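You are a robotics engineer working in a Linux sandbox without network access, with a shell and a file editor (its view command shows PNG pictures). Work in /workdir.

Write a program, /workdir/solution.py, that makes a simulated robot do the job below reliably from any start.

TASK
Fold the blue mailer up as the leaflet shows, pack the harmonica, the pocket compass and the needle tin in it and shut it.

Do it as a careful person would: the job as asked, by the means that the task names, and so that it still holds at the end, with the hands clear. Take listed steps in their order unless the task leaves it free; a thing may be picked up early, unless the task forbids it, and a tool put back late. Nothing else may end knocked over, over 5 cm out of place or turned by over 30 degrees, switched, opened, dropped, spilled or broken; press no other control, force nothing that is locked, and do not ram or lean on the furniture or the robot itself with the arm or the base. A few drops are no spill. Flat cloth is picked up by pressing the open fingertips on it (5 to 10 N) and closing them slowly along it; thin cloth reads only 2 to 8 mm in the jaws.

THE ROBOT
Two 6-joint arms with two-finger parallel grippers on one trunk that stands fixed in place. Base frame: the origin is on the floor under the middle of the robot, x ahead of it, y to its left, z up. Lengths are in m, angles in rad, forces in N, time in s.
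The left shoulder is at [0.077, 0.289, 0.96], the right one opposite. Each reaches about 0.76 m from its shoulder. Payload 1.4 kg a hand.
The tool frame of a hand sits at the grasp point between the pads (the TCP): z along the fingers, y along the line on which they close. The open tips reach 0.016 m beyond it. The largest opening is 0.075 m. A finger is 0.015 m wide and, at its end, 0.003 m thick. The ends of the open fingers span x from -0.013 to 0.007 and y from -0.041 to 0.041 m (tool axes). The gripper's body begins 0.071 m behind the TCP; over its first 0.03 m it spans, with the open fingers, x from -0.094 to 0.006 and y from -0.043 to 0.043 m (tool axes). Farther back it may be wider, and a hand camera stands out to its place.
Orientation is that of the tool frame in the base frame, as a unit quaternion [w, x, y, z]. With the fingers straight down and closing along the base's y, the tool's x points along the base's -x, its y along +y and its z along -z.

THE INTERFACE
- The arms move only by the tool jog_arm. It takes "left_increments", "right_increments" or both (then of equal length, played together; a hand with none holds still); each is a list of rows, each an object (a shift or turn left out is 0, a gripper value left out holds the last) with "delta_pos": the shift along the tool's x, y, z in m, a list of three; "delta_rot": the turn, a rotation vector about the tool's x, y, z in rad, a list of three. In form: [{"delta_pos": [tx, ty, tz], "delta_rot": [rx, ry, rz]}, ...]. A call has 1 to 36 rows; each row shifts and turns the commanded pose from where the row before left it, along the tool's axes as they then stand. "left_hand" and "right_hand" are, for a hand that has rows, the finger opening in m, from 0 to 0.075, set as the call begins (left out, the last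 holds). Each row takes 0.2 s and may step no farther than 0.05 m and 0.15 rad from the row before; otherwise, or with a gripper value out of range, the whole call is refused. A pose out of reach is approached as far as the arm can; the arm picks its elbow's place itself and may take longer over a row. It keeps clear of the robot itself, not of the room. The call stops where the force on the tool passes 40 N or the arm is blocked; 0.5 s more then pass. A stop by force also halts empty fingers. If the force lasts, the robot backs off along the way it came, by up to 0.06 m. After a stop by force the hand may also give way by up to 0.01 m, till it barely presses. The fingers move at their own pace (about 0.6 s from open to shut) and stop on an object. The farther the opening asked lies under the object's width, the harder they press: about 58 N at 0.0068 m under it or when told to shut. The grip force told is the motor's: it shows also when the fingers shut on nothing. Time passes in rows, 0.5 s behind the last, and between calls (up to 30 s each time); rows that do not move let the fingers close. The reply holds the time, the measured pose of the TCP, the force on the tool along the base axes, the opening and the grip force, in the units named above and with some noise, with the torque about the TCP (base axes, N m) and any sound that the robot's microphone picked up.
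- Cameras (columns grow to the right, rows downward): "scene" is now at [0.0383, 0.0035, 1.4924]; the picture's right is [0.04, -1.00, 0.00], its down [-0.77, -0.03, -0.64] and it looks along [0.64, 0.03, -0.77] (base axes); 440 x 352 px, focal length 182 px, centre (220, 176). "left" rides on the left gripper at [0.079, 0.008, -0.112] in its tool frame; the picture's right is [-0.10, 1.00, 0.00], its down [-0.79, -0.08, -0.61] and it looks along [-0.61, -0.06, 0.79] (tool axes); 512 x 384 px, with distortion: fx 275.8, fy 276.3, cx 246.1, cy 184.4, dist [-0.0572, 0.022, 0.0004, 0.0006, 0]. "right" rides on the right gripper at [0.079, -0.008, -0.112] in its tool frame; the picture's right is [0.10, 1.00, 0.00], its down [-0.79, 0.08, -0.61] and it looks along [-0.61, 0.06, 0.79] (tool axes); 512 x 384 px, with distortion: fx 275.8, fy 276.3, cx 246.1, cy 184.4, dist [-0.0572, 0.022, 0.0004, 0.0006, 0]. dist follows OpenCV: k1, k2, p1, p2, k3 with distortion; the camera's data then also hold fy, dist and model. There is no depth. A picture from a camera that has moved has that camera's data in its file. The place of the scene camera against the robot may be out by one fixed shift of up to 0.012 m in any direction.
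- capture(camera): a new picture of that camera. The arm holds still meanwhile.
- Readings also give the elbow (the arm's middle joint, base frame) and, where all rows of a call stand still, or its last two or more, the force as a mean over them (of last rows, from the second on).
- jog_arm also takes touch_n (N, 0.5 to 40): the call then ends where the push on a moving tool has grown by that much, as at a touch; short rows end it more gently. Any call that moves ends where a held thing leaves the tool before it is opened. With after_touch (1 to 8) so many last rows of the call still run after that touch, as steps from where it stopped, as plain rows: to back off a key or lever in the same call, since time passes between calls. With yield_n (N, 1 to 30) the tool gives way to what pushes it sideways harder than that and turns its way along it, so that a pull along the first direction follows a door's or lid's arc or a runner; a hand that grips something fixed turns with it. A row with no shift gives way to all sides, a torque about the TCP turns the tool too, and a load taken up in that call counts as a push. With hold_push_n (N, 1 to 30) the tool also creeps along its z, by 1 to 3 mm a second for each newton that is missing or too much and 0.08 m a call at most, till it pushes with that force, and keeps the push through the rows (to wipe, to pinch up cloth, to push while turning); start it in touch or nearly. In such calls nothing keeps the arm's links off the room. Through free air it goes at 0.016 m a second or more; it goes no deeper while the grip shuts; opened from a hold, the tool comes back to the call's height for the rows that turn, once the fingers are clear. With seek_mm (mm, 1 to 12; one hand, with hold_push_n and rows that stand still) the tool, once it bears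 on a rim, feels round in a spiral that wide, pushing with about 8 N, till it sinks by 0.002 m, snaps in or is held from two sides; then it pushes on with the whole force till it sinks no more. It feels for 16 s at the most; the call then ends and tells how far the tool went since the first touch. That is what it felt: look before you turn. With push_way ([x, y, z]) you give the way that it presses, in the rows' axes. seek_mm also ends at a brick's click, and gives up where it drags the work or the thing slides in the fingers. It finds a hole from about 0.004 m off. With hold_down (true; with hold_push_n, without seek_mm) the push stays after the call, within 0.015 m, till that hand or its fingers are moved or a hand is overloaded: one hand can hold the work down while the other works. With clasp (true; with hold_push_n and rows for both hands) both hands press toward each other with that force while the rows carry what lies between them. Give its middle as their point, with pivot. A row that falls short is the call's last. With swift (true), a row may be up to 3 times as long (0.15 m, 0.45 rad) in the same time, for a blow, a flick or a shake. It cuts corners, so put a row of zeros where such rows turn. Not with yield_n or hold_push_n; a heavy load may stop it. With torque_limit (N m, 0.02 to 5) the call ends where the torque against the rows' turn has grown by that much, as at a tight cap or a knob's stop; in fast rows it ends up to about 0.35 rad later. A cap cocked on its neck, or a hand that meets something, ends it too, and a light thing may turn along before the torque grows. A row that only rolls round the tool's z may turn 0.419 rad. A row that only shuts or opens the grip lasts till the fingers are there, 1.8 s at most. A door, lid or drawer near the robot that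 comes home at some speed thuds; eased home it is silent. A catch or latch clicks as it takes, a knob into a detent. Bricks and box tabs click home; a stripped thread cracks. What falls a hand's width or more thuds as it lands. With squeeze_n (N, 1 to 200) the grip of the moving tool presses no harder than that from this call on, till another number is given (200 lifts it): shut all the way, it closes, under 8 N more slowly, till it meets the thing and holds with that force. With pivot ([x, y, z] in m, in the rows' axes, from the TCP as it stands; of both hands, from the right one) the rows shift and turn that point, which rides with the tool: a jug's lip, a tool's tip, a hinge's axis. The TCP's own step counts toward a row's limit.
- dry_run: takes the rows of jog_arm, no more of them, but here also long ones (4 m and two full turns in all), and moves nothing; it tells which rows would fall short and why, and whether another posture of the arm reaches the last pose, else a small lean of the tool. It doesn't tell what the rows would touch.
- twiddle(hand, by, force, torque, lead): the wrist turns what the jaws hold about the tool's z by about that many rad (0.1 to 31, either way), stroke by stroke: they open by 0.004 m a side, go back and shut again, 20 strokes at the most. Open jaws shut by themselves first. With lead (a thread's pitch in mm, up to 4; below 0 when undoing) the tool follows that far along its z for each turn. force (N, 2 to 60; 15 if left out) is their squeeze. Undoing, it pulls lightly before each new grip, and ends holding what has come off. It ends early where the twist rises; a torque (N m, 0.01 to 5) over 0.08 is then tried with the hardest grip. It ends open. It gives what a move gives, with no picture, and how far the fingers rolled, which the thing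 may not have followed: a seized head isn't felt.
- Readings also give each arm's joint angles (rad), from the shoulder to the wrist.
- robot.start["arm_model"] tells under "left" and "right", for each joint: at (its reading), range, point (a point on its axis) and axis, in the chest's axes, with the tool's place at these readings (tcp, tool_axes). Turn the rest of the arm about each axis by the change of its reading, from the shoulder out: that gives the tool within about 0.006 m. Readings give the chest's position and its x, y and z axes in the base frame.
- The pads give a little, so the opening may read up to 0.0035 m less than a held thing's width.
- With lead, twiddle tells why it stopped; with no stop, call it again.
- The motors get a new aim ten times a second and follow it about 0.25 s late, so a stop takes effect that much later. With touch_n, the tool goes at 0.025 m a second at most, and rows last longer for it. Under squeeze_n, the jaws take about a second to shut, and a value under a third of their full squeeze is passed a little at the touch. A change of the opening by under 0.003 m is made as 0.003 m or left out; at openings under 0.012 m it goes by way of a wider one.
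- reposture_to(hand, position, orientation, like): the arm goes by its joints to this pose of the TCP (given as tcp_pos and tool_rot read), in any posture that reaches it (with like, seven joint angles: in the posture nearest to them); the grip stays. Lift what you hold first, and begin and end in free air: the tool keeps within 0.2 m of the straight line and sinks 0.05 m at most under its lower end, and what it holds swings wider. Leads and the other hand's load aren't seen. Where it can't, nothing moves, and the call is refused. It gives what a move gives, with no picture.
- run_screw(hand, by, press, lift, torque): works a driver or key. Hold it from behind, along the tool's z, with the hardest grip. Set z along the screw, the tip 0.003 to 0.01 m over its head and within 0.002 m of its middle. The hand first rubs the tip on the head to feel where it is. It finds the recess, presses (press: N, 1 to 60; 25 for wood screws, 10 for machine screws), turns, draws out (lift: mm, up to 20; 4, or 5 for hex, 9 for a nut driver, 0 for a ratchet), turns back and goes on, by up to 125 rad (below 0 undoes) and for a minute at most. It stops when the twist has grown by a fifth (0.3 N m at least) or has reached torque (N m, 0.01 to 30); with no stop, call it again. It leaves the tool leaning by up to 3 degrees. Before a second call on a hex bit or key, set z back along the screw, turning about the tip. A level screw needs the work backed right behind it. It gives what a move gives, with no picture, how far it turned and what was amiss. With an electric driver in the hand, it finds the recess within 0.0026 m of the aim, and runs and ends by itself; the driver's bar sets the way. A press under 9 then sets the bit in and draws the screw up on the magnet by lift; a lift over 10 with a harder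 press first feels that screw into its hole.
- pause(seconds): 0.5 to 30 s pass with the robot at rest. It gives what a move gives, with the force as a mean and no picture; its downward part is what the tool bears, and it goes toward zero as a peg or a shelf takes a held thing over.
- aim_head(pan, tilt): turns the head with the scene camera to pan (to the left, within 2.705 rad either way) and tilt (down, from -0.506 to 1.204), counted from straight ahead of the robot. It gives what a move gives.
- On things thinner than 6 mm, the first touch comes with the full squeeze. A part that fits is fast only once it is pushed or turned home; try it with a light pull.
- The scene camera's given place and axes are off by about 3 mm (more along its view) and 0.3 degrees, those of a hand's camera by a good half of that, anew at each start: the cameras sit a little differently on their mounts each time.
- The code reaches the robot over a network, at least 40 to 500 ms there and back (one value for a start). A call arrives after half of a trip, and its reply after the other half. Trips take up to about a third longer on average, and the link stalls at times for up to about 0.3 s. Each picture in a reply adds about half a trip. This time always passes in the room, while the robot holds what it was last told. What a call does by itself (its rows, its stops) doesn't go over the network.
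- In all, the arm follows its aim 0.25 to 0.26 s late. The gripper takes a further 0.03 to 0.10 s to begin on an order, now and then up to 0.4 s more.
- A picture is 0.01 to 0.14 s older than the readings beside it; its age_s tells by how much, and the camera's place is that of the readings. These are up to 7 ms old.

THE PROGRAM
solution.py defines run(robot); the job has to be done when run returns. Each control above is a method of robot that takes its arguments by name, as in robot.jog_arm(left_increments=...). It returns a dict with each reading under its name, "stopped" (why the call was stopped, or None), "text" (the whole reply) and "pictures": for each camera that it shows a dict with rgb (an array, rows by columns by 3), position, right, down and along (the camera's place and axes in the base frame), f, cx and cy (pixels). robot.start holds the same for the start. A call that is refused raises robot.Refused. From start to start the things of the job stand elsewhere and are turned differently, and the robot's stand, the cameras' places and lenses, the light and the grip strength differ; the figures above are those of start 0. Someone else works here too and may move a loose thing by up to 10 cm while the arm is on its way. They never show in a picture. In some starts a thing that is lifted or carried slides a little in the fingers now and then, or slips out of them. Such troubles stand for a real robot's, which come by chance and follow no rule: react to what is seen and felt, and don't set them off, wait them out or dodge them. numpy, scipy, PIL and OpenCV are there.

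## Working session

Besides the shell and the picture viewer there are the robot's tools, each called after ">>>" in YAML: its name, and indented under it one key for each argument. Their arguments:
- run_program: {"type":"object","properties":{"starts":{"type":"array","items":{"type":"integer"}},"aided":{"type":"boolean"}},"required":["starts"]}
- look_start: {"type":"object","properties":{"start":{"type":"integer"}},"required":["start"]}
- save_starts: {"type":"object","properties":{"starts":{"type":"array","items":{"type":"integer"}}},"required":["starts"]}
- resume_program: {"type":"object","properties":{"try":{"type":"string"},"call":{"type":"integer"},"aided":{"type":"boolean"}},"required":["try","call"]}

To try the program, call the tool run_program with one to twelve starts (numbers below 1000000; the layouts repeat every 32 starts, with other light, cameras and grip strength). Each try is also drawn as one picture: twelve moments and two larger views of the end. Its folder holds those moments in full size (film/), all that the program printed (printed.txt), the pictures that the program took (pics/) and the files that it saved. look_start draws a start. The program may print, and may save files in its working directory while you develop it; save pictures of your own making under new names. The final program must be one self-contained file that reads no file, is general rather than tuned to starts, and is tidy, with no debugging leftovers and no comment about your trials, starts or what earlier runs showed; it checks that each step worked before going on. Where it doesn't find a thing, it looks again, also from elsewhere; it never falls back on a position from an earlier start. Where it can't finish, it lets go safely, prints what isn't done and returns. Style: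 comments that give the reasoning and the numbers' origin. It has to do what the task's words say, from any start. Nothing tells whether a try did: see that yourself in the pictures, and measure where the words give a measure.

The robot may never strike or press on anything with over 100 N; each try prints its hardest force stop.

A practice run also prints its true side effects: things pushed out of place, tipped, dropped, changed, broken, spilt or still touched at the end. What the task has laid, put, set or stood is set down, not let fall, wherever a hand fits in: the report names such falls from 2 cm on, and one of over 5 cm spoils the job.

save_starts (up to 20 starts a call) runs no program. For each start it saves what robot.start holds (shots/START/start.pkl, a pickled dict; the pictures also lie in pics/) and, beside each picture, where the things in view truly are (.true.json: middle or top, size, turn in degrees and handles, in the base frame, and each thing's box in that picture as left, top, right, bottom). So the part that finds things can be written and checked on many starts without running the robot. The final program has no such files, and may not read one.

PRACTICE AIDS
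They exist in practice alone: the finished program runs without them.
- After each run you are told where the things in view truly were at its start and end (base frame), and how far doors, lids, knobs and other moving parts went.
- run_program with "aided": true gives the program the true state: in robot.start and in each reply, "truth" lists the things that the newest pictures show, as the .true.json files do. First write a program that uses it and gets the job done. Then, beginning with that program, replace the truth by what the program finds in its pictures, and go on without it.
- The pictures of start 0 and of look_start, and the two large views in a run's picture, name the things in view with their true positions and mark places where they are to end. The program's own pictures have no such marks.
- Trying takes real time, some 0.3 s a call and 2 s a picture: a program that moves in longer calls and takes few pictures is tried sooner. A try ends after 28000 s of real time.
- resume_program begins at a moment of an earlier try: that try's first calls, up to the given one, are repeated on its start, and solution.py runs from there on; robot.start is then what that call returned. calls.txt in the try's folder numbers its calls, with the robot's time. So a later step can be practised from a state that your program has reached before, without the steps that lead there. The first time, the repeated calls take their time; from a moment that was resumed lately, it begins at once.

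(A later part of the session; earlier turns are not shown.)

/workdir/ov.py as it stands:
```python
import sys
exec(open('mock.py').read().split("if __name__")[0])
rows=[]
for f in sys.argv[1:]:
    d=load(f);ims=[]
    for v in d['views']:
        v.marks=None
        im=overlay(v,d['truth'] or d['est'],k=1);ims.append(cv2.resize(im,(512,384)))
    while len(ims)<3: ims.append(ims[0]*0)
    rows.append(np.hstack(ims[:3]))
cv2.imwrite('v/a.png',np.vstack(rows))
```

```bash
cd /workdir; python3 ov.py runs/086_start72/m0457.pk runs/086_start72/m0494.pk runs/086_start72/m0578.pk; sed -n '/^403 /,/^432 /p' runs/086_start72/log.txt | cut -c1-120
```

```text
403 496.7 r L[-2  2 24] 0.0 R[ 1 -1  0] 0.0 push_wall:1960<fold_front:2193<logged:2471
404 497.6 r L[-2  2 25] 0.0 R[0 0 1] 0.0 rest:422<settle:426<push_wall:1961
405 498.6 r L[-3  2 24] 0.0 R[ 2  0 -1] 0.0 rest:422<settle:434<push_wall:1961
406 499.6 r L[-2  3 24] 0.0 R[ 2  0 -1] 0.0 rest:422<settle:434<push_wall:1961
407 501.0 r L[-2  2 24] 0.0 R[ 2 -1 -1] 0.0 push_wall:1962<fold_front:2193<logged:2471
408 502.0 r L[-2  3 24] 0.0 R[ 1  0 -2] 0.0 steer:1211<bend:1858<push_wall:1963
409 503.0 r L[-3  2 24] 0.0 R[ 0 -2 -3] 0.0 steer:1211<bend:1858<push_wall:1963
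410 504.0 r L[-1  2 25] 0.0 R[ 1 -2 -5] 0.0 steer:1211<bend:1858<push_wall:1963
411 505.0 r L[-1  2 25] 0.0 R[ 1 -3 -5] 0.0 steer:1211<bend:1858<push_wall:1963
412 506.1 r L[-2  1 23] 0.0 R[ 2 -4 -4] 0.0 steer:1211<bend:1858<push_wall:1963
413 507.1 r L[ 0  2 23] 0.0 R[ 0 -4 -2] 0.0 steer:1211<bend:1858<push_wall:1963
414 508.1 r L[-1  1 24] 0.0 R[ 0 -3 -1] 0.0 steer:1211<bend:1858<push_wall:1963
415 509.2 r L[-2  2 24] 0.0 R[-2 -4 -1] 0.0 steer:1211<bend:1858<push_wall:1963
416 510.2 r L[-1  2 24] 0.0 R[-3 -4  2] 0.0 steer:1211<bend:1858<push_wall:1963
417 511.2 r L[-1  2 24] 0.0 R[-2 -4  2] 0.0 steer:1211<bend:1858<push_wall:1963
418 512.2 r L[-2  2 24] 0.0 R[-1 -4  2] 0.0 steer:1211<bend:1858<push_wall:1963
419 513.3 r L[-1  3 24] 0.0 R[-4 -5  6] 0.0 steer:1211<bend:1858<push_wall:1963
420 514.3 r L[-1  3 23] 0.0 R[-2 -7  6] 0.0 steer:1211<bend:1858<push_wall:1963
421 515.3 r L[-1  2 23] 0.0 R[-3 -8  8] 0.0 steer:1211<bend:1858<push_wall:1963
422 516.3 r L[-1  3 25] 0.0 R[ -2 -10   9] 0.0 steer:1211<bend:1858<push_wall:1963
423 517.1 r L[-2  3 24] 0.0 R[ -2 -10  10] 0.0 steer:1211<bend:1858<push_wall:1963
424 532.7  L[-1  3 24] 0.0 R[-1 -7  6] 0.0 bend:1860<push_wall:1963<fold_front:2193
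425 533.9 r L[ 0  2 25] 0.0 R[ 1 -3  3] 0.0 steer:1211<bend:1861<push_wall:1963
426 534.9 r L[-2  3 25] 0.0 R[ 2 -2 -1] 0.0 steer:1211<bend:1861<push_wall:1963
427 535.9 r L[-1  4 25] 0.0 R[ 2  0 -2] 0.0 steer:1211<bend:1861<push_wall:1963
428 536.9 r L[-2  3 24] 0.0 R[ 2  0 -1] 0.0 steer:1211<bend:1861<push_wall:1963
429 537.7 r L[-2  3 25] 0.0 R[ 2  0 -1] 0.0 steer:1211<bend:1861<push_wall:1963
430 539.7 r L[-1  2 23] 0.0 R[0 0 0] 0.0 push_wall:1964<fold_front:2193<logged:2471
431 542.3 l L[ 0  1 -1] 0.0 R[-1  1  0] 0.0 unhold:1715<fold_front:2194<logged:2471
435 546.6 r L[1 0 0] 0.0 R[1 0 0] 0.0 travel:1198<aside:1205<pinch:1738
436 547.8 l L[ 0 -1  0] 36.0 R[1 0 1] 0.0 travel:1198<approach:1694<pinch:1739
437 548.6 l L[ 1 -2  1] 36.0 R[2 0 0] 0.0 rest:422<settle:426<approach:1695
438 549.6 l L[ 0 -1  1] 36.0 R[2 0 1] 0.0 rest:422<settle:434<approach:1695
442 551.5 l L[0 0 1] 36.0 R[0 0 0] 0.0 pinch:1742<pinch_front:1764<fold_ears:2201
443 552.2 l L[0 0 1] 36.0 R[1 1 0] 0.0 rest:422<settle:426<pinch:1743
444 554.1 l L[-1  2  1] 36.0 R[0 0 0] 0.0 pinch:1744<pinch_front:1764<fold_ears:2201
445 554.9 l L[0 2 1] 36.0 R[1 0 1] 0.0 rest:422<settle:426<close_on:1751
446 555.9 l L[-1  0 -1] 36.0 R[ 1 -1  1] 0.0 rest:422<settle:434<close_on:1751
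447 557.2 l L[-1  0 -2] 7.9 R[0 0 1] 0.0 rest:422<close_on:1752<pinch:1745
448 558.5 l L[ 1 -1  0] 2.6 R[1 0 0] 0.0 rest:422<close_on:1753<pinch:1745
449 565.4 l L[-3  0  1] 2.6 R[ 1  1 -1] 0.0 carry:1792<move_to:1799<fold_ears:2202
450 566.2 l L[-2  0  2] 2.6 R[1 0 0] 0.0 rest:422<settle:426<move_to:1800
451 567.4 l L[-1  0 13] 2.6 R[-1  1  0] 0.0 press_down:1804<fold_ears:2203<logged:2471
452 571.2 r L[-1  1 14] 2.6 R[0 0 1] 0.0 travel:1198<approach:1694<push_flap:1987
453 572.0 r L[-2  0 14] 2.6 R[0 1 1] 0.0 rest:422<settle:426<approach:1695
454 573.0 r L[-1  0 14] 2.6 R[ 0  0 -2] 0.0 rest:422<settle:434<approach:1695
458 575.5 r L[-1 -1 14] 2.6 R[ 0 -2  1] 0.0 push_flap:1988<fold_ears:2205<logged:2471
459 576.3 r L[-1  1 14] 2.6 R[ 0 -2  1] 0.0 rest:422<settle:426<push_flap:1989
460 577.3 r L[ 0  1 14] 2.6 R[ 1 -1 -1] 0.0 rest:422<settle:434<push_flap:1989
461 578.3 r L[-2  1 14] 2.6 R[ 2  0 -1] 0.0 rest:422<settle:434<push_flap:1989
462 579.3 r L[ 0  1 13] 2.6 R[ 0  0 -2] 0.0 steer:1211<bend:1858<push_flap:1990
463 580.3 r L[-1  1 14] 2.6 R[0 0 0] 0.0 steer:1211<bend:1858<push_flap:1990
464 581.3 r L[-1  0 14] 2.6 R[-1  1  0] 0.0 steer:1211<bend:1858<push_flap:1990
465 582.3 r L[-1  1 14] 2.6 R[0 1 2] 0.0 steer:1211<bend:1858<push_flap:1990
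466 583.3 r L[-1  0 14] 2.6 R[-1  0  1] 0.0 steer:1211<bend:1858<push_flap:1990
467 584.3 r L[-2  0 15] 2.6 R[-1  1  1] 0.0 steer:1211<bend:1858<push_flap:1990
468 585.3 r L[-1  0 14] 2.6 R[0 0 1] 0.0 steer:1211<bend:1858<push_flap:1990
469 586.5 r L[ 0  1 15] 2.6 R[-1 -1  1] 0.0 steer:1211<bend:1858<push_flap:1990
470 587.5 r L[ 0  0 13] 2.6 R[-1  0  1] 0.0 steer:1211<bend:1858<push_flap:1990
471 588.6 r L[ 0  1 14] 2.6 R[-1  0  0] 0.0 steer:1211<bend:1858<push_flap:1990
472 589.7 r L[-1  0 14] 2.6 R[-1  0  1] 0.0 steer:1211<bend:1858<push_flap:1990
473 590.9 r L[-2  0 14] 2.6 R[-1  0  1] 0.0 steer:1211<bend:1858<push_flap:1990
474 591.9 r L[ 0  1 13] 2.6 R[-1  0  1] 0.0 steer:1211<bend:1858<push_flap:1990
475 592.9 r L[-2  0 15] 2.6 R[-1  0  1] 0.0 steer:1211<bend:1858<push_flap:1990
476 593.9 r L[ 0  1 14] 2.6 R[0 0 2] 0.0 steer:1211<bend:1858<push_flap:1990
477 594.9 r L[-2  0 14] 2.6 R[-1 -1  1] 0.0 steer:1211<bend:1858<push_flap:1990
478 595.9 r L[-1  0 14] 2.6 R[-1 -1  1] 0.0 steer:1211<bend:1858<push_flap:1990
479 597.1 r L[ 0  1 14] 2.6 R[-1  0  0] 0.0 steer:1211<bend:1858<push_flap:1990
480 598.1 r L[ 0  0 14] 2.6 R[0 0 1] 0.0 steer:1211<bend:1858<push_flap:1990
481 599.1 r L[ 0  0 14] 2.6 R[-1  0  2] 0.0 steer:1211<bend:1858<push_flap:1990
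482 600.1 r L[-1  0 14] 2.6 R[0 1 1] 0.0 steer:1211<bend:1858<push_flap:1990
483 601.1 r L[ 0  0 14] 2.6 R[-1  0  0] 0.0 steer:1211<bend:1858<push_flap:1990
484 613.7  L[ 0  0 14] 2.6 R[0 0 1] 0.0 bend:1860<push_flap:1990<fold_ears:2205
485 614.7 r L[-1  0 14] 2.6 R[1 0 0] 0.0 steer:1211<bend:1861<push_flap:1990
486 615.7 r L[ 0  0 14] 2.6 R[ 1  0 -2] 0.0 steer:1211<bend:1861<push_flap:1990
487 616.7 r L[-1  1 15] 2.6 R[ 1  0 -1] 0.0 steer:1211<bend:1861<push_flap:1990
488 617.7 r L[-1  1 14] 2.6 R[ 1 -1 -1] 0.0 steer:1211<bend:1861<push_flap:1990
489 618.7 r L[-1  1 14] 2.6 R[ 2  1 -2] 0.0 steer:1211<bend:1861<push_flap:1990
490 619.5 r L[ 0  0 14] 2.6 R[ 1  1 -1] 0.0 steer:1211<bend:1861<push_flap:1990
491 621.5 r L[-2  0 14] 2.6 R[ 0  1 -1] 0.0 push_flap:1991<fold_ears:2205<logged:2471
495 623.7 r L[-1  0 13] 2.6 R[-2  0  1] 0.0 travel:1198<approach:1694<push_flap:1987
496 624.5 r L[ 0  0 15] 2.6 R[-1  1  1] 0.0 rest:422<settle:426<approach:1695
497 625.5 r L[-1  1 14] 2.6 R[ 1  0 -1] 0.0 rest:422<settle:434<approach:1695
501 627.9 r L[-2  1 14] 2.6 R[-1 -2  1] 0.0 push_flap:1988<fold_ears:2205<logged:2471
502 628.7 r L[ 1  1 15] 2.6 R[-1 -2  1] 0.0 rest:422<settle:426<push_flap:1989
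503 629.7 r L[-1  1 14] 2.6 R[ 2 -4 -2] 0.0 rest:422<settle:434<push_flap:1989
504 630.7 r L[ 0  1 15] 2.6 R[ 2 -6 -1] 0.0 rest:422<settle:434<push_flap:1989
505 631.9 r L[ 0  0 15] 2.6 R[ 0  1 -1] 0.0 steer:1211<bend:1858<push_flap:1990
506 632.9 r L[ 0  1 15] 2.6 R[ 2  1 -2] 0.0 steer:1211<bend:1858<push_flap:1990
507 633.9 r L[-1  0 13] 2.6 R[2 0 0] 0.0 steer:1211<bend:1858<push_flap:1990
508 634.9 r L[-1  0 15] 2.6 R[ 2  1 -1] 0.0 steer:1211<bend:1858<push_flap:1990
509 635.9 r L[ 0  1 15] 2.6 R[ 2 -1 -1] 0.0 steer:1211<bend:1858<push_flap:1990
510 636.9 r L[ 0  0 15] 2.6 R[2 0 0] 0.0 steer:1211<bend:1858<push_flap:1990
511 637.9 r L[-2  1 14] 2.6 R[ 2  1 -2] 0.0 steer:1211<bend:1858<push_flap:1990
512 638.9 r L[-1  1 14] 2.6 R[ 3 -1 -2] 0.0 steer:1211<bend:1858<push_flap:1990
513 639.9 r L[ 0  2 14] 2.6 R[ 2 -2 -3] 0.0 steer:1211<bend:1858<push_flap:1990
514 640.9 r L[ 0  0 14] 2.6 R[ 1 -1  0] 0.0 steer:1211<bend:1858<push_flap:1990
515 641.9 r L[ 0  0 15] 2.6 R[ 2 -3  0] 0.0 steer:1211<bend:1858<push_flap:1990
516 642.9 r L[ 0  0 14] 2.6 R[ 1 -1 -1] 0.0 steer:1211<bend:1858<push_flap:1990
517 643.9 r L[-1  0 14] 2.6 R[ 0 -2  0] 0.0 steer:1211<bend:1858<push_flap:1990
518 645.1 r L[-1  1 15] 2.6 R[-1 -2  0] 0.0 steer:1211<bend:1858<push_flap:1990
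519 646.1 r L[ 0  0 14] 2.6 R[-1 -2  1] 0.0 steer:1211<bend:1858<push_flap:1990
520 647.3 r L[-1  0 14] 2.6 R[-2 -1  2] 0.0 steer:1211<bend:1858<push_flap:1990
521 648.3 r L[-1  1 15] 2.6 R[-1 -2  2] 0.0 steer:1211<bend:1858<push_flap:1990
522 649.3 r L[-1  0 14] 2.6 R[-2 -2  1] 0.0 steer:1211<bend:1858<push_flap:1990
523 650.3 r L[-1  0 14] 2.6 R[-2 -2  1] 0.0 steer:1211<bend:1858<push_flap:1990
524 651.3 r L[-1 -1 14] 2.6 R[-2 -1  1] 0.0 steer:1211<bend:1858<push_flap:1990
525 663.9  L[-1  0 14] 2.6 R[-2 -2  1] 0.0 bend:1860<push_flap:1990<fold_ears:2205
526 665.1 r L[-1  1 14] 2.6 R[ 1  0 -1] 0.0 steer:1211<bend:1861<push_flap:1990
527 666.2 r L[-1  1 15] 2.6 R[ 1  0 -1] 0.0 steer:1211<bend:1861<push_flap:1990
528 667.2 r L[-1  1 15] 2.6 R[ 1  0 -1] 0.0 steer:1211<bend:1861<push_flap:1990
529 668.2 r L[-1  1 14] 2.6 R[ 0 -1 -2] 0.0 steer:1211<bend:1861<push_flap:1990
530 669.2 r L[-1  1 16] 2.6 R[ 0  1 -1] 0.0 steer:1211<bend:1861<push_flap:1990
531 670.0 r L[ 0  1 14] 2.6 R[ 0  1 -1] 0.0 steer:1211<bend:1861<push_flap:1990
532 672.0 r L[ 0  1 15] 2.6 R[ 0  0 -1] 0.0 push_flap:1991<fold_ears:2205<logged:2471
536 674.5 r L[ 0  1 15] 2.6 R[ 1  0 -1] 0.0 travel:1198<approach:1694<push_flap:1987
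537 675.3 r L[-1  0 15] 2.6 R[1 0 0] 0.0 rest:422<settle:426<approach:1695
538 676.3 r L[-1 -1 15] 2.6 R[-1  0  1] 0.0 rest:422<settle:434<approach:1695
542 678.8 r L[-1  1 15] 2.6 R[ 0 -1  2] 0.0 push_flap:1988<fold_ears:2205<logged:2471
543 679.7 r L[ 0  1 16] 2.6 R[-1 -2  1] 0.0 rest:422<settle:426<push_flap:1989
544 680.8 r L[ 0  0 14] 2.6 R[ 0  0 -2] 0.0 rest:422<settle:434<push_flap:1989
545 681.8 r L[-1  0 15] 2.6 R[ 0 -2  2] 0.0 rest:422<settle:434<push_flap:1989
546 682.8 r L[-1  1 15] 2.6 R[-1  1  1] 0.0 steer:1211<bend:1858<push_flap:1990
547 683.8 r L[-1  1 14] 2.6 R[ 0 -1  1] 0.0 steer:1211<bend:1858<push_flap:1990
548 684.9 r L[ 1  1 15] 2.6 R[0 1 2] 0.0 steer:1211<bend:1858<push_flap:1990
549 686.1 r L[ 0  1 14] 2.6 R[-1  0  0] 0.0 steer:1211<bend:1858<push_flap:1990
550 687.1 r L[-1  0 15] 2.6 R[-1  2  1] 0.0 steer:1211<bend:1858<push_flap:1990
551 688.1 r L[ 0  1 14] 2.6 R[-1  0  2] 0.0 steer:1211<bend:1858<push_flap:1990
552 689.1 r L[-1  0 15] 2.6 R[0 0 2] 0.0 steer:1211<bend:1858<push_flap:1990
553 690.1 r L[ 0 -1 14] 2.6 R[-1  0  1] 0.0 steer:1211<bend:1858<push_flap:1990
554 691.1 r L[ 0 -1 14] 2.6 R[-1 -1  0] 0.0 steer:1211<bend:1858<push_flap:1990
555 692.1 r L[ 0  0 14] 2.6 R[-1 -1  2] 0.0 steer:1211<bend:1858<push_flap:1990
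556 693.1 r L[ 0  0 15] 2.6 R[-2  0  2] 0.0 steer:1211<bend:1858<push_flap:1990
557 694.1 r L[-1  0 14] 2.6 R[-1  0  1] 0.0 steer:1211<bend:1858<push_flap:1990
558 695.1 r L[ 0  1 14] 2.6 R[-2  0  1] 0.0 steer:1211<bend:1858<push_flap:1990
559 696.1 r L[ 0  0 14] 2.6 R[-1  0  0] 0.0 steer:1211<bend:1858<push_flap:1990
560 697.1 r L[ 0  0 14] 2.6 R[-1  0  1] 0.0 steer:1211<bend:1858<push_flap:1990
561 698.1 r L[ 0  1 13] 2.6 R[-1  0  1] 0.0 steer:1211<bend:1858<push_flap:1990
562 699.1 r L[ 0  0 14] 2.6 R[-1  0  0] 0.0 steer:1211<bend:1858<push_flap:1990
563 700.2 r L[-1  0 15] 2.6 R[-1  0  1] 0.0 steer:1211<bend:1858<push_flap:1990
564 701.1 r L[-1  1 15] 2.6 R[-1 -1  0] 0.0 steer:1211<bend:1858<push_flap:1990
565 702.2 r L[-1  0 15] 2.6 R[-1  0  1] 0.0 steer:1211<bend:1858<push_flap:1990
566 703.2 r L[-1  0 14] 2.6 R[-1  0  1] 0.0 steer:1211<bend:1858<push_flap:1990
567 704.2 r L[ 0  1 15] 2.6 R[-1  0  1] 0.0 steer:1211<bend:1858<push_flap:1990
568 716.8  L[-1  0 14] 2.6 R[-1  0  0] 0.0 bend:1860<push_flap:1990<fold_ears:2205
569 717.8 r L[ 0  1 14] 2.6 R[ 0 -1 -2] 0.0 steer:1211<bend:1861<push_flap:1990
570 718.8 r L[ 0  0 14] 2.6 R[ 1  0 -1] 0.0 steer:1211<bend:1861<push_flap:1990
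571 719.8 r L[ 0  1 14] 2.6 R[ 2  0 -2] 0.0 steer:1211<bend:1861<push_flap:1990
572 720.8 r L[ 0  1 14] 2.6 R[ 0  0 -2] 0.0 steer:1211<bend:1861<push_flap:1990
573 721.8 r L[ 0  0 14] 2.6 R[ 1  1 -2] 0.0 steer:1211<bend:1861<push_flap:1990
574 722.6 r L[ 1  1 14] 2.6 R[ 2  1 -1] 0.0 steer:1211<bend:1861<push_flap:1990
575 724.6 r L[ 0  1 14] 2.6 R[ 0  1 -2] 0.0 push_flap:1991<fold_ears:2205<logged:2471
579 726.5 l L[0 3 9] 2.6 R[ 0  0 -1] 0.0 ease:1219<let_go:1223<fold_ears:2207
580 727.7 l L[0 1 0] 30.4 R[ 0  1 -1] 0.0 rest:422<let_go:1224<fold_ears:2207
581 729.1 l L[-1  0  0] 30.4 R[ 0  0 -2] 0.0 let_go:1226<fold_ears:2207<logged:2471
582 732.3 l L[0 0 0] 30.4 R[-1  1 -1] 0.0 travel:1198<aside:1205<pinch:1738
583 737.3 r L[ 0  0 -1] 30.4 R[-1  0  0] 36.0 travel:1198<approach:1694<pinch:1739
584 738.1 r L[ 0 -1 -1] 30.4 R[-1  0  0] 36.0 rest:422<settle:426<approach:1695
585 739.1 r L[ 1  0 -1] 30.4 R[1 1 1] 36.0 rest:422<settle:434<approach:1695
589 740.9 r L[ 0 -1 -1] 30.4 R[0 0 1] 36.0 pinch:1742<pinch_front:1764<fold_ears:2201
590 741.8 r L[ 1  0 -1] 30.4 R[0 0 1] 36.0 rest:422<settle:426<pinch:1743
591 742.7 r L[ 0 -1 -1] 30.4 R[1 0 0] 36.0 rest:422<settle:434<pinch:1743
592 744.5 r L[ 1  0 -1] 30.4 R[-1 -1  0] 36.0 pinch:1744<pinch_front:1764<fold_ears:2201
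593 745.3 r L[ 0 -1  0] 30.4 R[-2  0  0] 36.0 rest:422<settle:426<close_on:1751
594 746.3 r L[0 0 0] 30.4 R[ 1  1 -1] 36.0 rest:422<settle:434<close_on:1751
595 747.3 r L[0 0 0] 30.4 R[ 2  1 -1] 36.0 rest:422<settle:434<close_on:1751
596 748.6 r L[ 0  0 -2] 30.4 R[ 1  1 -1] 7.9 rest:422<close_on:1752<pinch:1745
597 750.0 r L[ 0  0 -1] 30.4 R[0 0 0] 2.3 rest:422<close_on:1753<pinch:1745
598 751.0 r L[ 0  0 -1] 30.4 R[2 0 0] 2.3 carry:1792<move_to:1799<fold_ears:2202
599 751.9 r L[ 0  0 -1] 30.4 R[2 0 0] 2.3 rest:422<settle:426<move_to:1800
600 752.8 r L[1 0 0] 30.4 R[2 1 0] 2.3 rest:422<settle:434<move_to:1800
601 753.8 r L[ 0  0 -1] 30.4 R[ 0  0 -3] 2.3 rest:422<settle:434<move_to:1800
602 754.9 r L[ 0  0 -1] 30.4 R[0 1 6] 2.3 rest:422<settle:434<move_to:1800
603 756.0 r L[ 0  0 -1] 30.4 R[-1  0 17] 2.3 press_down:1804<fold_ears:2203<logged:2471
604 759.9 l L[0 1 0] 0.0 R[-1  0 19] 2.3 travel:1198<approach:1694<push_flap:1987
605 760.7 l L[0 1 1] 0.0 R[ 0  0 17] 2.3 rest:422<settle:426<approach:1695
609 763.1 l L[-4  6  4] 0.0 R[ 0  1 18] 2.3 push_flap:1988<fold_ears:2205<logged:2471
610 763.9 l L[-3  6  4] 0.0 R[ 0  0 16] 2.3 rest:422<settle:426<push_flap:1989
611 764.9 l L[-4  5  0] 0.0 R[ 0  0 16] 2.3 rest:422<settle:434<push_flap:1989
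612 765.9 l L[-4  5 -3] 0.0 R[ 2  0 16] 2.3 rest:422<settle:434<push_flap:1989
613 766.9 l L[-2 -1 -1] 0.0 R[ 0  1 15] 2.3 steer:1211<bend:1858<push_flap:1990
614 767.9 l L[-1 -1 -2] 0.0 R[ 0  0 17] 2.3 steer:1211<bend:1858<push_flap:1990
615 769.0 l L[ 0  0 -1] 0.0 R[ 0  0 16] 2.3 steer:1211<bend:1858<push_flap:1990
616 770.0 l L[ 0 -1 -1] 0.0 R[ 0 -1 16] 2.3 steer:1211<bend:1858<push_flap:1990
617 770.9 l L[-1 -1 -1] 0.0 R[-1  1 16] 2.3 steer:1211<bend:1858<push_flap:1990
618 772.0 l L[ 0 -1  0] 0.0 R[ 0  0 16] 2.3 steer:1211<bend:1858<push_flap:1990
619 773.2 l L[-1  1  1] 0.0 R[ 1  0 16] 2.3 steer:1211<bend:1858<push_flap:1990
620 774.2 l L[-2  0  0] 0.0 R[ 0  0 15] 2.3 steer:1211<bend:1858<push_flap:1990
< truncated lines 189-633 >
...1] 0.0 R[-1  0  1] 2.0 rest:422<settle:426<push_flap:1989
1141 1404.0 l L[ 0  0 -1] 0.0 R[-2  0  2] 2.0 rest:422<settle:434<push_flap:1989
1142 1405.0 l L[ 2  0 -1] 0.0 R[-2  0  1] 2.0 rest:422<settle:434<push_flap:1989
1143 1406.0 l L[ 2 -2  0] 0.0 R[-2 -1  1] 2.0 steer:1211<bend:1858<push_flap:1990
1144 1407.0 l L[ 2  0 -1] 0.0 R[-2  0  3] 2.0 steer:1211<bend:1858<push_flap:1990
1145 1408.2 l L[ 3 -1  0] 0.0 R[-2  0  3] 2.0 steer:1211<bend:1858<push_flap:1990
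1146 1409.3 l L[4 1 0] 0.0 R[-1  0  2] 2.0 steer:1211<bend:1858<push_flap:1990
1147 1410.3 l L[3 1 0] 0.0 R[-2  0  3] 2.0 steer:1211<bend:1858<push_flap:1990
1148 1411.4 l L[3 0 0] 0.0 R[-2 -1  3] 2.0 steer:1211<bend:1858<push_flap:1990
1149 1412.4 l L[ 4  1 -1] 0.0 R[-2  0  2] 2.0 steer:1211<bend:1858<push_flap:1990
1150 1413.4 l L[2 3 0] 0.0 R[-3  0  2] 2.0 steer:1211<bend:1858<push_flap:1990
1151 1414.4 l L[2 2 0] 0.0 R[-1 -1  3] 2.0 steer:1211<bend:1858<push_flap:1990
1152 1415.4 l L[2 2 0] 0.0 R[-1 -2  1] 2.0 steer:1211<bend:1858<push_flap:1990
1153 1416.4 l L[2 2 0] 0.0 R[ 1 -1  3] 2.0 steer:1211<bend:1858<push_flap:1990
1154 1417.5 l L[ 1  2 -1] 0.0 R[ 0 -2  1] 2.0 steer:1211<bend:1858<push_flap:1990
1155 1418.4 l L[ 1  2 -1] 0.0 R[-1  0  2] 2.0 steer:1211<bend:1858<push_flap:1990
1156 1419.4 l L[0 2 0] 0.0 R[ 0 -2  0] 2.0 steer:1211<bend:1858<push_flap:1990
1157 1420.5 l L[-1  2  1] 0.0 R[ 0 -1  2] 2.0 steer:1211<bend:1858<push_flap:1990
1158 1421.5 l L[-1  1  2] 0.0 R[-1 -1  0] 2.0 steer:1211<bend:1858<push_flap:1990
1159 1422.5 l L[-3  1  1] 0.0 R[ 0 -1  1] 2.0 steer:1211<bend:1858<push_flap:1990
1160 1423.5 l L[-3  1  0] 0.0 R[0 0 0] 2.0 steer:1211<bend:1858<push_flap:1990
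1161 1424.5 l L[-3  2  0] 0.0 R[0 0 1] 2.0 steer:1211<bend:1858<push_flap:1990
1162 1425.5 l L[-2  1  1] 0.0 R[-1 -1  1] 2.0 steer:1211<bend:1858<push_flap:1990
1163 1426.5 l L[-1  1  0] 0.0 R[ 0 -1  2] 2.0 steer:1211<bend:1858<push_flap:1990
1164 1439.0  L[-1  1  1] 0.0 R[-1  0  2] 2.0 bend:1860<push_flap:1990<fold_wing:2253
1165 1440.0 l L[ 1  0 -2] 0.0 R[-1  0  1] 2.0 steer:1211<bend:1861<push_flap:1990
1166 1441.0 l L[ 0  0 -1] 0.0 R[ 0 -1  2] 2.0 steer:1211<bend:1861<push_flap:1990
1167 1442.2 l L[-1  0 -1] 0.0 R[-2 -1  1] 2.0 steer:1211<bend:1861<push_flap:1990
1168 1443.2 l L[ 1  0 -1] 0.0 R[-1  0  1] 2.0 steer:1211<bend:1861<push_flap:1990
1169 1444.3 l L[-1  0 -1] 0.0 R[-1 -1  2] 2.0 steer:1211<bend:1861<push_flap:1990
1170 1445.3 l L[-1  0  0] 0.0 R[-2  0  1] 2.0 steer:1211<bend:1861<push_flap:1990
1171 1446.3 l L[-1  0  0] 0.0 R[-1  0  2] 2.0 steer:1211<bend:1861<push_flap:1990
1172 1447.1 l L[-2  0  0] 0.0 R[ 0 -1  2] 2.0 steer:1211<bend:1861<push_flap:1990
1173 1449.1 l L[ 0 -1 -2] 0.0 R[-1 -2  2] 2.0 push_flap:1991<fold_wing:2253<logged:2471
1177 1451.0 r L[ 0 -1 -2] 0.0 R[-3 -2 -1] 2.0 ease:1219<let_go:1223<fold_wing:2255
1178 1452.2 r L[ 0 -1 -1] 0.0 R[ 0  0 -1] 30.0 rest:422<let_go:1224<fold_wing:2255
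1179 1453.5 r L[-1  0 -1] 0.0 R[ 1  0 -1] 30.0 let_go:1226<fold_wing:2255<logged:2471
1180 1457.0 r L[ 0  0 -1] 0.0 R[1 0 0] 30.0 travel:1198<aside:1205<pinch:1738
1181 1461.3 l L[-2  2 -1] 59.7 R[2 0 1] 30.0 travel:1198<approach:1694<pinch:1739
1182 1462.1 l L[-3  1  0] 59.7 R[2 0 0] 30.0 rest:422<settle:426<approach:1695
1183 1463.0 l L[ 4 -1  0] 59.7 R[2 0 0] 30.0 rest:422<settle:434<approach:1695
1187 1464.8 l L[0 0 1] 59.7 R[2 0 1] 30.0 pinch:1742<pinch_tuck:1770<fold_wing:2252
1188 1465.6 l L[0 0 1] 59.7 R[0 0 1] 30.0 rest:422<settle:426<pinch:1743
1189 1466.7 l L[ 2 -1  0] 59.7 R[0 0 0] 30.0 rest:422<settle:434<pinch:1743
1190 1468.3 l L[0 0 1] 59.7 R[ 0  0 -1] 30.0 pinch:1744<pinch_tuck:1770<fold_wing:2252
1191 1469.1 l L[1 0 1] 59.7 R[1 0 1] 30.0 rest:422<settle:426<close_on:1751
1192 1470.1 l L[-1  0 -1] 59.7 R[2 0 1] 30.0 rest:422<settle:434<close_on:1751
1193 1471.1 l L[ 0  0 -2] 59.7 R[1 0 1] 30.0 rest:422<settle:434<close_on:1751
1194 1472.4 l L[ 2 -1 -1] 9.2 R[1 0 1] 30.0 rest:422<close_on:1752<pinch:1745
1195 1473.6 l L[ 1 -1  0] 2.0 R[ 0 -1  0] 30.0 rest:422<close_on:1753<pinch:1745
1196 1476.8 r L[ 1 -1  0] 2.0 R[0 0 0] 0.0 travel:1198<approach:1694<push_flap:1987
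1197 1477.6 r L[ 1  0 -1] 2.0 R[0 0 0] 0.0 rest:422<settle:426<approach:1695
1198 1478.6 r L[ 1 -1  0] 2.0 R[-1  0  0] 0.0 rest:422<settle:434<approach:1695
1202 1481.0 r L[1 1 0] 2.0 R[ 0 -1  0] 0.0 push_flap:1988<fold_wing:2253<logged:2471
1203 1481.8 r L[1 0 0] 2.0 R[ 0 -1  1] 0.0 rest:422<settle:426<push_flap:1989
1204 1482.8 r L[1 0 1] 2.0 R[ 0 -1  0] 0.0 rest:422<settle:434<push_flap:1989
1205 1483.8 r L[ 1 -1  0] 2.0 R[-1  0  0] 0.0 rest:422<settle:434<push_flap:1989
1206 1484.8 r L[0 1 0] 2.0 R[ 2  0 -1] 0.0 steer:1211<bend:1858<push_flap:1990
1207 1485.8 r L[-1  1  0] 2.0 R[3 1 0] 0.0 steer:1211<bend:1858<push_flap:1990
1208 1486.8 r L[0 0 0] 2.0 R[ 3 -1  0] 0.0 steer:1211<bend:1858<push_flap:1990
1209 1487.8 r L[2 0 1] 2.0 R[ 3 -2  0] 0.0 steer:1211<bend:1858<push_flap:1990
1210 1488.8 r L[2 1 0] 2.0 R[ 3 -2  0] 0.0 steer:1211<bend:1858<push_flap:1990
1211 1489.8 r L[2 0 0] 2.0 R[ 4  0 -1] 0.0 steer:1211<bend:1858<push_flap:1990
1212 1490.8 r L[ 0 -1  0] 2.0 R[3 0 0] 0.0 steer:1211<bend:1858<push_flap:1990
1213 1491.8 r L[2 0 0] 2.0 R[ 4 -3  0] 0.0 steer:1211<bend:1858<push_flap:1990
1214 1492.8 r L[1 0 0] 2.0 R[ 4 -1 -2] 0.0 steer:1211<bend:1858<push_flap:1990
1215 1493.8 r L[1 1 0] 2.0 R[ 2 -1 -2] 0.0 steer:1211<bend:1858<push_flap:1990
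1216 1494.8 r L[2 0 0] 2.0 R[ 1 -1 -1] 0.0 steer:1211<bend:1858<push_flap:1990
1217 1495.8 r L[1 0 0] 2.0 R[ 1 -1 -1] 0.0 steer:1211<bend:1858<push_flap:1990
1218 1496.8 r L[ 2  0 -1] 2.0 R[ 1 -2 -1] 0.0 steer:1211<bend:1858<push_flap:1990
1219 1498.0 r L[ 2  1 -1] 2.0 R[-1 -2 -1] 0.0 steer:1211<bend:1858<push_flap:1990
1220 1499.0 r L[1 0 0] 2.0 R[-1 -1  0] 0.0 steer:1211<bend:1858<push_flap:1990
1221 1500.0 r L[2 0 0] 2.0 R[-1 -2  1] 0.0 steer:1211<bend:1858<push_flap:1990
1222 1501.0 r L[ 2  0 -1] 2.0 R[-3 -1  1] 0.0 steer:1211<bend:1858<push_flap:1990
1223 1502.0 r L[ 2 -1  0] 2.0 R[-3 -2  1] 0.0 steer:1211<bend:1858<push_flap:1990
1224 1503.0 r L[2 0 0] 2.0 R[-3 -2  0] 0.0 steer:1211<bend:1858<push_flap:1990
1225 1504.0 r L[ 2  0 -1] 2.0 R[-2 -2  0] 0.0 steer:1211<bend:1858<push_flap:1990
1226 1505.0 r L[ 2 -1  0] 2.0 R[-3 -1  0] 0.0 steer:1211<bend:1858<push_flap:1990
1227 1517.6  L[ 1  0 -1] 2.0 R[-2 -2  1] 0.0 bend:1860<push_flap:1990<fold_wing:2253
1228 1518.6 r L[ 2  0 -1] 2.0 R[0 1 0] 0.0 steer:1211<bend:1861<push_flap:1990
1229 1519.6 r L[ 1 -1 -1] 2.0 R[1 0 0] 0.0 steer:1211<bend:1861<push_flap:1990
1230 1520.6 r L[ 2 -1 -1] 2.0 R[-1  0 -1] 0.0 steer:1211<bend:1861<push_flap:1990
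1231 1521.6 r L[ 1  0 -1] 2.0 R[ 0  1 -2] 0.0 steer:1211<bend:1861<push_flap:1990
1232 1522.6 r L[ 2  0 -1] 2.0 R[-1  0 -2] 0.0 steer:1211<bend:1861<push_flap:1990
1233 1523.6 r L[1 0 0] 2.0 R[-2  0  0] 0.0 steer:1211<bend:1861<push_flap:1990
1234 1524.6 r L[ 1  0 -2] 2.0 R[-2  0  0] 0.0 steer:1211<bend:1861<push_flap:1990
1235 1525.5 r L[ 1  0 -2] 2.0 R[-3  0  1] 0.0 steer:1211<bend:1861<push_flap:1990
1236 1527.5 r L[1 1 0] 2.0 R[-1  0  0] 0.0 push_flap:1991<fold_wing:2253<logged:2471
1240 1529.3 l L[-1  1 -2] 2.0 R[ 0  0 -1] 0.0 ease:1219<let_go:1223<fold_wing:2255
1241 1530.5 l L[-1  1 -1] 30.0 R[-1  0 -2] 0.0 rest:422<let_go:1224<fold_wing:2255
1242 1532.1 l L[0 0 0] 30.0 R[ 1  0 -2] 0.0 let_go:1226<fold_wing:2255<logged:2471
1243 1535.3 r L[ 1 -1  0] 30.0 R[ 0  1 -1] 0.0 travel:1198<aside:1205<pinch:1738
1244 1536.7 l L[2 0 1] 60.1 R[0 0 0] 0.0 travel:1198<approach:1694<pinch:1739
1245 1537.4 l L[ 2 -2  0] 60.1 R[ 0  0 -1] 0.0 rest:422<settle:426<approach:1695
1249 1539.2 l L[-1  0  1] 60.1 R[0 1 0] 0.0 pinch:1742<pinch_tuck:1770<fold_tuck:2261
1250 1540.0 l L[ 0 -1  1] 60.1 R[ 0  0 -1] 0.0 rest:422<settle:426<pinch:1743
1251 1541.0 l L[ 2 -1  2] 60.1 R[-1  0 -1] 0.0 rest:422<settle:434<pinch:1743
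1252 1542.1 l L[-1  0  0] 60.1 R[ 0  0 -1] 0.0 rest:422<settle:434<pinch:1743
1253 1543.7 l L[2 0 0] 60.1 R[-1  0  0] 0.0 pinch:1744<pinch_tuck:1770<fold_tuck:2261
1254 1544.5 l L[0 0 2] 60.1 R[0 0 0] 0.0 rest:422<settle:426<close_on:1751
1255 1545.5 l L[0 0 0] 60.1 R[ 0  1 -1] 0.0 rest:422<settle:434<close_on:1751
1256 1546.5 l L[3 0 1] 60.1 R[-1  0 -1] 0.0 rest:422<settle:434<close_on:1751
1257 1547.8 l L[ 2 -1  0] 9.2 R[0 0 0] 0.0 rest:422<close_on:1752<pinch:1745
1258 1549.2 l L[2 0 0] 2.0 R[ 0 -1 -1] 0.0 rest:422<close_on:1753<pinch:1745
1259 1551.0 l L[3 0 0] 2.0 R[0 1 0] 0.0 carry:1792<move_to:1799<fold_tuck:2263
1260 1551.8 l L[ 2 -1  0] 2.0 R[ 0  1 -1] 0.0 rest:422<settle:426<move_to:1800
1261 1556.9 r L[ 2 -2  0] 2.0 R[-3  0  1] 0.0 travel:1198<approach:1694<back_up:1726
1262 1557.7 r L[ 2 -1  0] 2.0 R[-2  0  1] 0.0 rest:422<settle:426<approach:1695
1263 1558.7 r L[ 2 -2  1] 2.0 R[3 1 0] 0.0 rest:422<settle:434<approach:1695
1267 1560.6 r L[ 2 -2  1] 2.0 R[1 0 0] 0.0 back_up:1727<fold_tuck:2264<logged:2471
1268 1561.4 r L[ 1 -1  0] 2.0 R[0 0 1] 0.0 rest:422<settle:426<back_up:1728
1269 1562.4 r L[ 1 -1  0] 2.0 R[-4  0  0] 0.0 rest:422<settle:434<back_up:1728
1270 1563.4 r L[ 2 -2  0] 2.0 R[3 1 0] 0.0 rest:422<settle:434<back_up:1728
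1271 1565.0 r L[ 2 -1  0] 2.0 R[ 3  0 -1] 0.0 back_up:1729<fold_tuck:2264<logged:2471
1272 1570.2 l L[0 1 6] 2.0 R[ 3  2 -2] 0.0 carry:1792<bend_tuck:2069<fold_tuck:2265
1273 1575.8  L[-1  1  5] 2.0 R[ 3  1 -2] 0.0 bend_tuck:2072<fold_tuck:2265<logged:2471
1274 1579.0 l L[ 0 -1  0] 2.0 R[ 3  1 -2] 0.0 carry:1792<bend_tuck:2073<fold_tuck:2265
1275 1580.0 l L[2 0 0] 2.0 R[3 1 0] 0.0 ease:1219<let_go:1223<fold_tuck:2266
1276 1581.3 l L[ 2 -1  0] 30.0 R[ 2  1 -1] 0.0 rest:422<let_go:1224<fold_tuck:2266
1277 1582.8 l L[ 1 -1  0] 30.0 R[ 3  1 -1] 0.0 let_go:1226<fold_tuck:2266<logged:2471
1278 1586.7 l L[-1  0 -1] 30.0 R[ 3  0 -2] 0.0 travel:1198<aside:1205<fold_tuck:2267
1282 1588.6 r L[-1  0 -1] 30.0 R[-1  0  0] 0.0 travel:1198<approach:1694<back_up:1726
1283 1589.4 r L[-1  0 -1] 30.0 R[-1 -1  0] 0.0 rest:422<settle:426<approach:1695
1284 1590.4 r L[-1  0 -1] 30.0 R[ 2  0 -1] 0.0 rest:422<settle:434<approach:1695
1288 1592.4 r L[-1  0  0] 30.0 R[0 0 1] 0.0 back_up:1727<shut:2275<logged:2471
1289 1593.2 r L[-1  1 -1] 30.0 R[0 0 1] 0.0 rest:422<settle:426<back_up:1728
1290 1594.1 r L[-1  0  0] 30.0 R[ 2  1 -1] 0.0 rest:422<settle:434<back_up:1728
1291 1595.2 r L[-1  0 -1] 30.0 R[-1  0  0] 0.0 rest:422<settle:434<back_up:1728
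1292 1596.5 r L[-2 -1 -1] 30.0 R[ 3  0 -1] 0.0 back_up:1729<shut:2275<logged:2471
1293 1599.8 l L[-2  0 -2] 52.1 R[ 3  1 -1] 0.0 travel:1198<approach:1694<close_lid:2105
1294 1600.6 l L[-2  2 -2] 52.1 R[ 2  0 -1] 0.0 rest:422<settle:426<approach:1695
1295 1601.6 l L[ 2 -1  0] 52.1 R[ 2  1 -1] 0.0 rest:422<settle:434<approach:1695
1299 1603.7 l L[-2  1  0] 52.1 R[ 2  1 -1] 0.0 close_lid:2107<shut:2276<logged:2471
1300 1604.5 l L[-3  1 -1] 52.1 R[ 2  0 -1] 0.0 rest:422<settle:426<close_lid:2108
1301 1605.5 l L[0 0 0] 52.1 R[ 3  1 -1] 0.0 rest:422<settle:434<close_lid:2108
1302 1606.6 l L[1 0 1] 52.1 R[ 2  1 -1] 0.0 rest:422<settle:434<close_lid:2108
1303 1607.6 l L[ 1  0 -1] 52.1 R[3 1 0] 0.0 rest:422<settle:434<close_lid:2108
1304 1608.6 l L[4 0 1] 52.1 R[ 2  1 -2] 0.0 steer:1211<close_lid:2109<shut:2276
1305 1609.6 l L[ 2 -1  2] 52.1 R[ 3  0 -2] 0.0 steer:1211<close_lid:2109<shut:2276
1306 1610.7 l L[3 0 2] 52.1 R[ 4  1 -1] 0.0 steer:1211<close_lid:2109<shut:2276
1307 1611.7 l L[ 1 -1  4] 52.1 R[ 2  0 -1] 0.0 steer:1211<close_lid:2109<shut:2276
1308 1612.7 l L[ 1 -1  3] 52.1 R[ 2  0 -1] 0.0 steer:1211<close_lid:2109<shut:2276
1309 1613.7 l L[1 0 2] 52.1 R[ 3  0 -2] 0.0 steer:1211<close_lid:2109<shut:2276
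1310 1614.7 l L[ 3 -1  4] 52.1 R[ 2  0 -1] 0.0 steer:1211<close_lid:2109<shut:2276
1311 1615.7 l L[2 0 4] 52.1 R[ 1  1 -1] 0.0 steer:1211<close_lid:2109<shut:2276
1312 1616.7 l L[0 0 4] 52.1 R[ 2  0 -1] 0.0 steer:1211<close_lid:2109<shut:2276
1313 1617.7 l L[ 1 -1  5] 40.3 R[ 2  1 -1] 0.0 set_jaws:2101<close_lid:2112<shut:2276
1314 1618.7 l L[ 0 -1  6] 40.3 R[2 1 0] 0.0 steer:1211<close_lid:2113<shut:2276
1315 1619.7 l L[-1 -1  6] 40.3 R[2 0 0] 0.0 steer:1211<close_lid:2113<shut:2276
1316 1620.7 l L[0 0 6] 40.3 R[2 0 0] 0.0 steer:1211<close_lid:2113<shut:2276
1317 1621.7 l L[-2  0  4] 40.3 R[ 2  0 -1] 0.0 steer:1211<close_lid:2113<shut:2276
1318 1622.7 l L[-2 -1  5] 40.3 R[ 1  1 -2] 0.0 steer:1211<close_lid:2113<shut:2276
1319 1623.8 l L[-1 -1  4] 40.3 R[ 3  0 -2] 0.0 steer:1211<close_lid:2113<shut:2276
1320 1624.9 l L[-2 -1  5] 40.3 R[ 2  0 -2] 0.0 steer:1211<close_lid:2113<shut:2276
1321 1626.4 l L[-3 -1  4] 39.6 R[ 2  2 -1] 0.0 steer:1211<close_lid:2113<shut:2276
1322 1627.4 l L[-3  0  5] 39.9 R[ 3  0 -1] 0.0 steer:1211<close_lid:2113<shut:2276
1323 1628.4 l L[-4 -1  4] 40.3 R[4 2 0] 0.0 steer:1211<close_lid:2113<shut:2276
1324 1629.4 l L[-4  0  5] 40.3 R[ 3  1 -1] 0.0 steer:1211<close_lid:2113<shut:2276
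1325 1631.0 l L[-2  1  3] 39.9 R[1 1 0] 0.0 steer:1211<close_lid:2113<shut:2276
1326 1632.6 lr L[-4  1  5] 39.9 R[ 4  0 -1] 0.0 steer:1211<close_lid:2113<shut:2276
1327 1633.6 l L[-3  0  4] 39.9 R[ 4  1 -1] 0.0 steer:1211<close_lid:2113<shut:2276
1328 1634.7 l L[-4  0  4] 39.6 R[ 4  1 -2] 0.0 steer:1211<close_lid:2113<shut:2276
1329 1635.8 l L[-3  0  4] 39.6 R[ 4  1 -1] 0.0 steer:1211<close_lid:2113<shut:2276
1330 1637.0 l L[0 0 2] 47.9 R[3 0 0] 0.0 set_jaws:2101<close_lid:2123<shut:2276
1331 1638.2 l L[-1  0  2] 54.1 R[ 3  1 -1] 0.0 set_jaws:2101<close_lid:2123<shut:2276
1332 1639.2 l L[0 1 1] 66.0 R[3 0 0] 0.0 set_jaws:2101<close_lid:2123<shut:2276
1333 1640.2 l L[0 0 2] 66.0 R[ 2  1 -1] 0.0 steer:1211<close_lid:2124<shut:2276
1334 1641.2 l L[0 0 4] 66.0 R[ 2  1 -1] 0.0 steer:1211<close_lid:2124<shut:2276
1335 1642.2 l L[0 1 3] 66.0 R[ 2  0 -1] 0.0 steer:1211<close_lid:2124<shut:2276
1336 1643.2 l L[-3  1  8] 65.7 R[2 0 0] 0.0 steer:1211<close_lid:2124<shut:2276
1337 1644.3 l L[-4  1  9] 65.7 R[ 2  1 -1] 0.0 steer:1211<close_lid:2124<shut:2276
1338 1649.9  L[-4  1 10] 65.7 R[ 2  0 -1] 0.0 close_lid:2125<shut:2276<logged:2471
1339 1653.7 l L[ 0  0 -2] 66.0 R[2 1 0] 0.0 close_lid:2126<shut:2276<logged:2471
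1340 1656.9 l L[ 0 -1  0] 66.0 R[ 2  0 -1] 0.0 travel:1198<aside:1205<shut:2277
1341 1661.0 r L[ 1  0 -1] 66.0 R[ 1 -1  1] 0.0 travel:1198<aside:1205<shut:2277
1345 1665.0 l L[-1  1  0] 0.0 R[1 0 0] 0.0 travel:1198<approach:1694<hold:1708
1346 1665.9 l L[-3  1  0] 0.0 R[1 0 0] 0.0 rest:422<settle:426<approach:1695
1347 1666.9 l L[-2  1  0] 0.0 R[1 0 0] 0.0 rest:422<settle:434<approach:1695
1351 1668.8 l L[0 1 0] 0.0 R[ 1 -1  0] 0.0 hold:1709<press_lid:2132<shut:2279
1352 1669.6 l L[0 0 1] 0.0 R[ 1  0 -1] 0.0 rest:422<settle:426<hold:1710
1353 1670.6 l L[ 0  1 -1] 0.0 R[1 1 1] 0.0 rest:422<settle:434<hold:1710
1354 1671.6 l L[0 1 1] 0.0 R[2 1 1] 0.0 rest:422<settle:434<hold:1710
1355 1673.6 l L[ 2  0 17] 0.0 R[1 2 1] 0.0 hold:1712<press_lid:2132<shut:2279
1356 1684.1  L[-2  1 17] 0.0 R[ 1 -1  1] 0.0 press_lid:2133<shut:2279<logged:2471
1357 1686.7 l L[ 1 -1 -1] 0.0 R[ 0 -1  0] 0.0 unhold:1715<press_lid:2134<shut:2279
1358 1689.6 l L[2 0 1] 0.0 R[ 1 -1  0] 0.0 travel:1198<aside:1205<shut:2280
```

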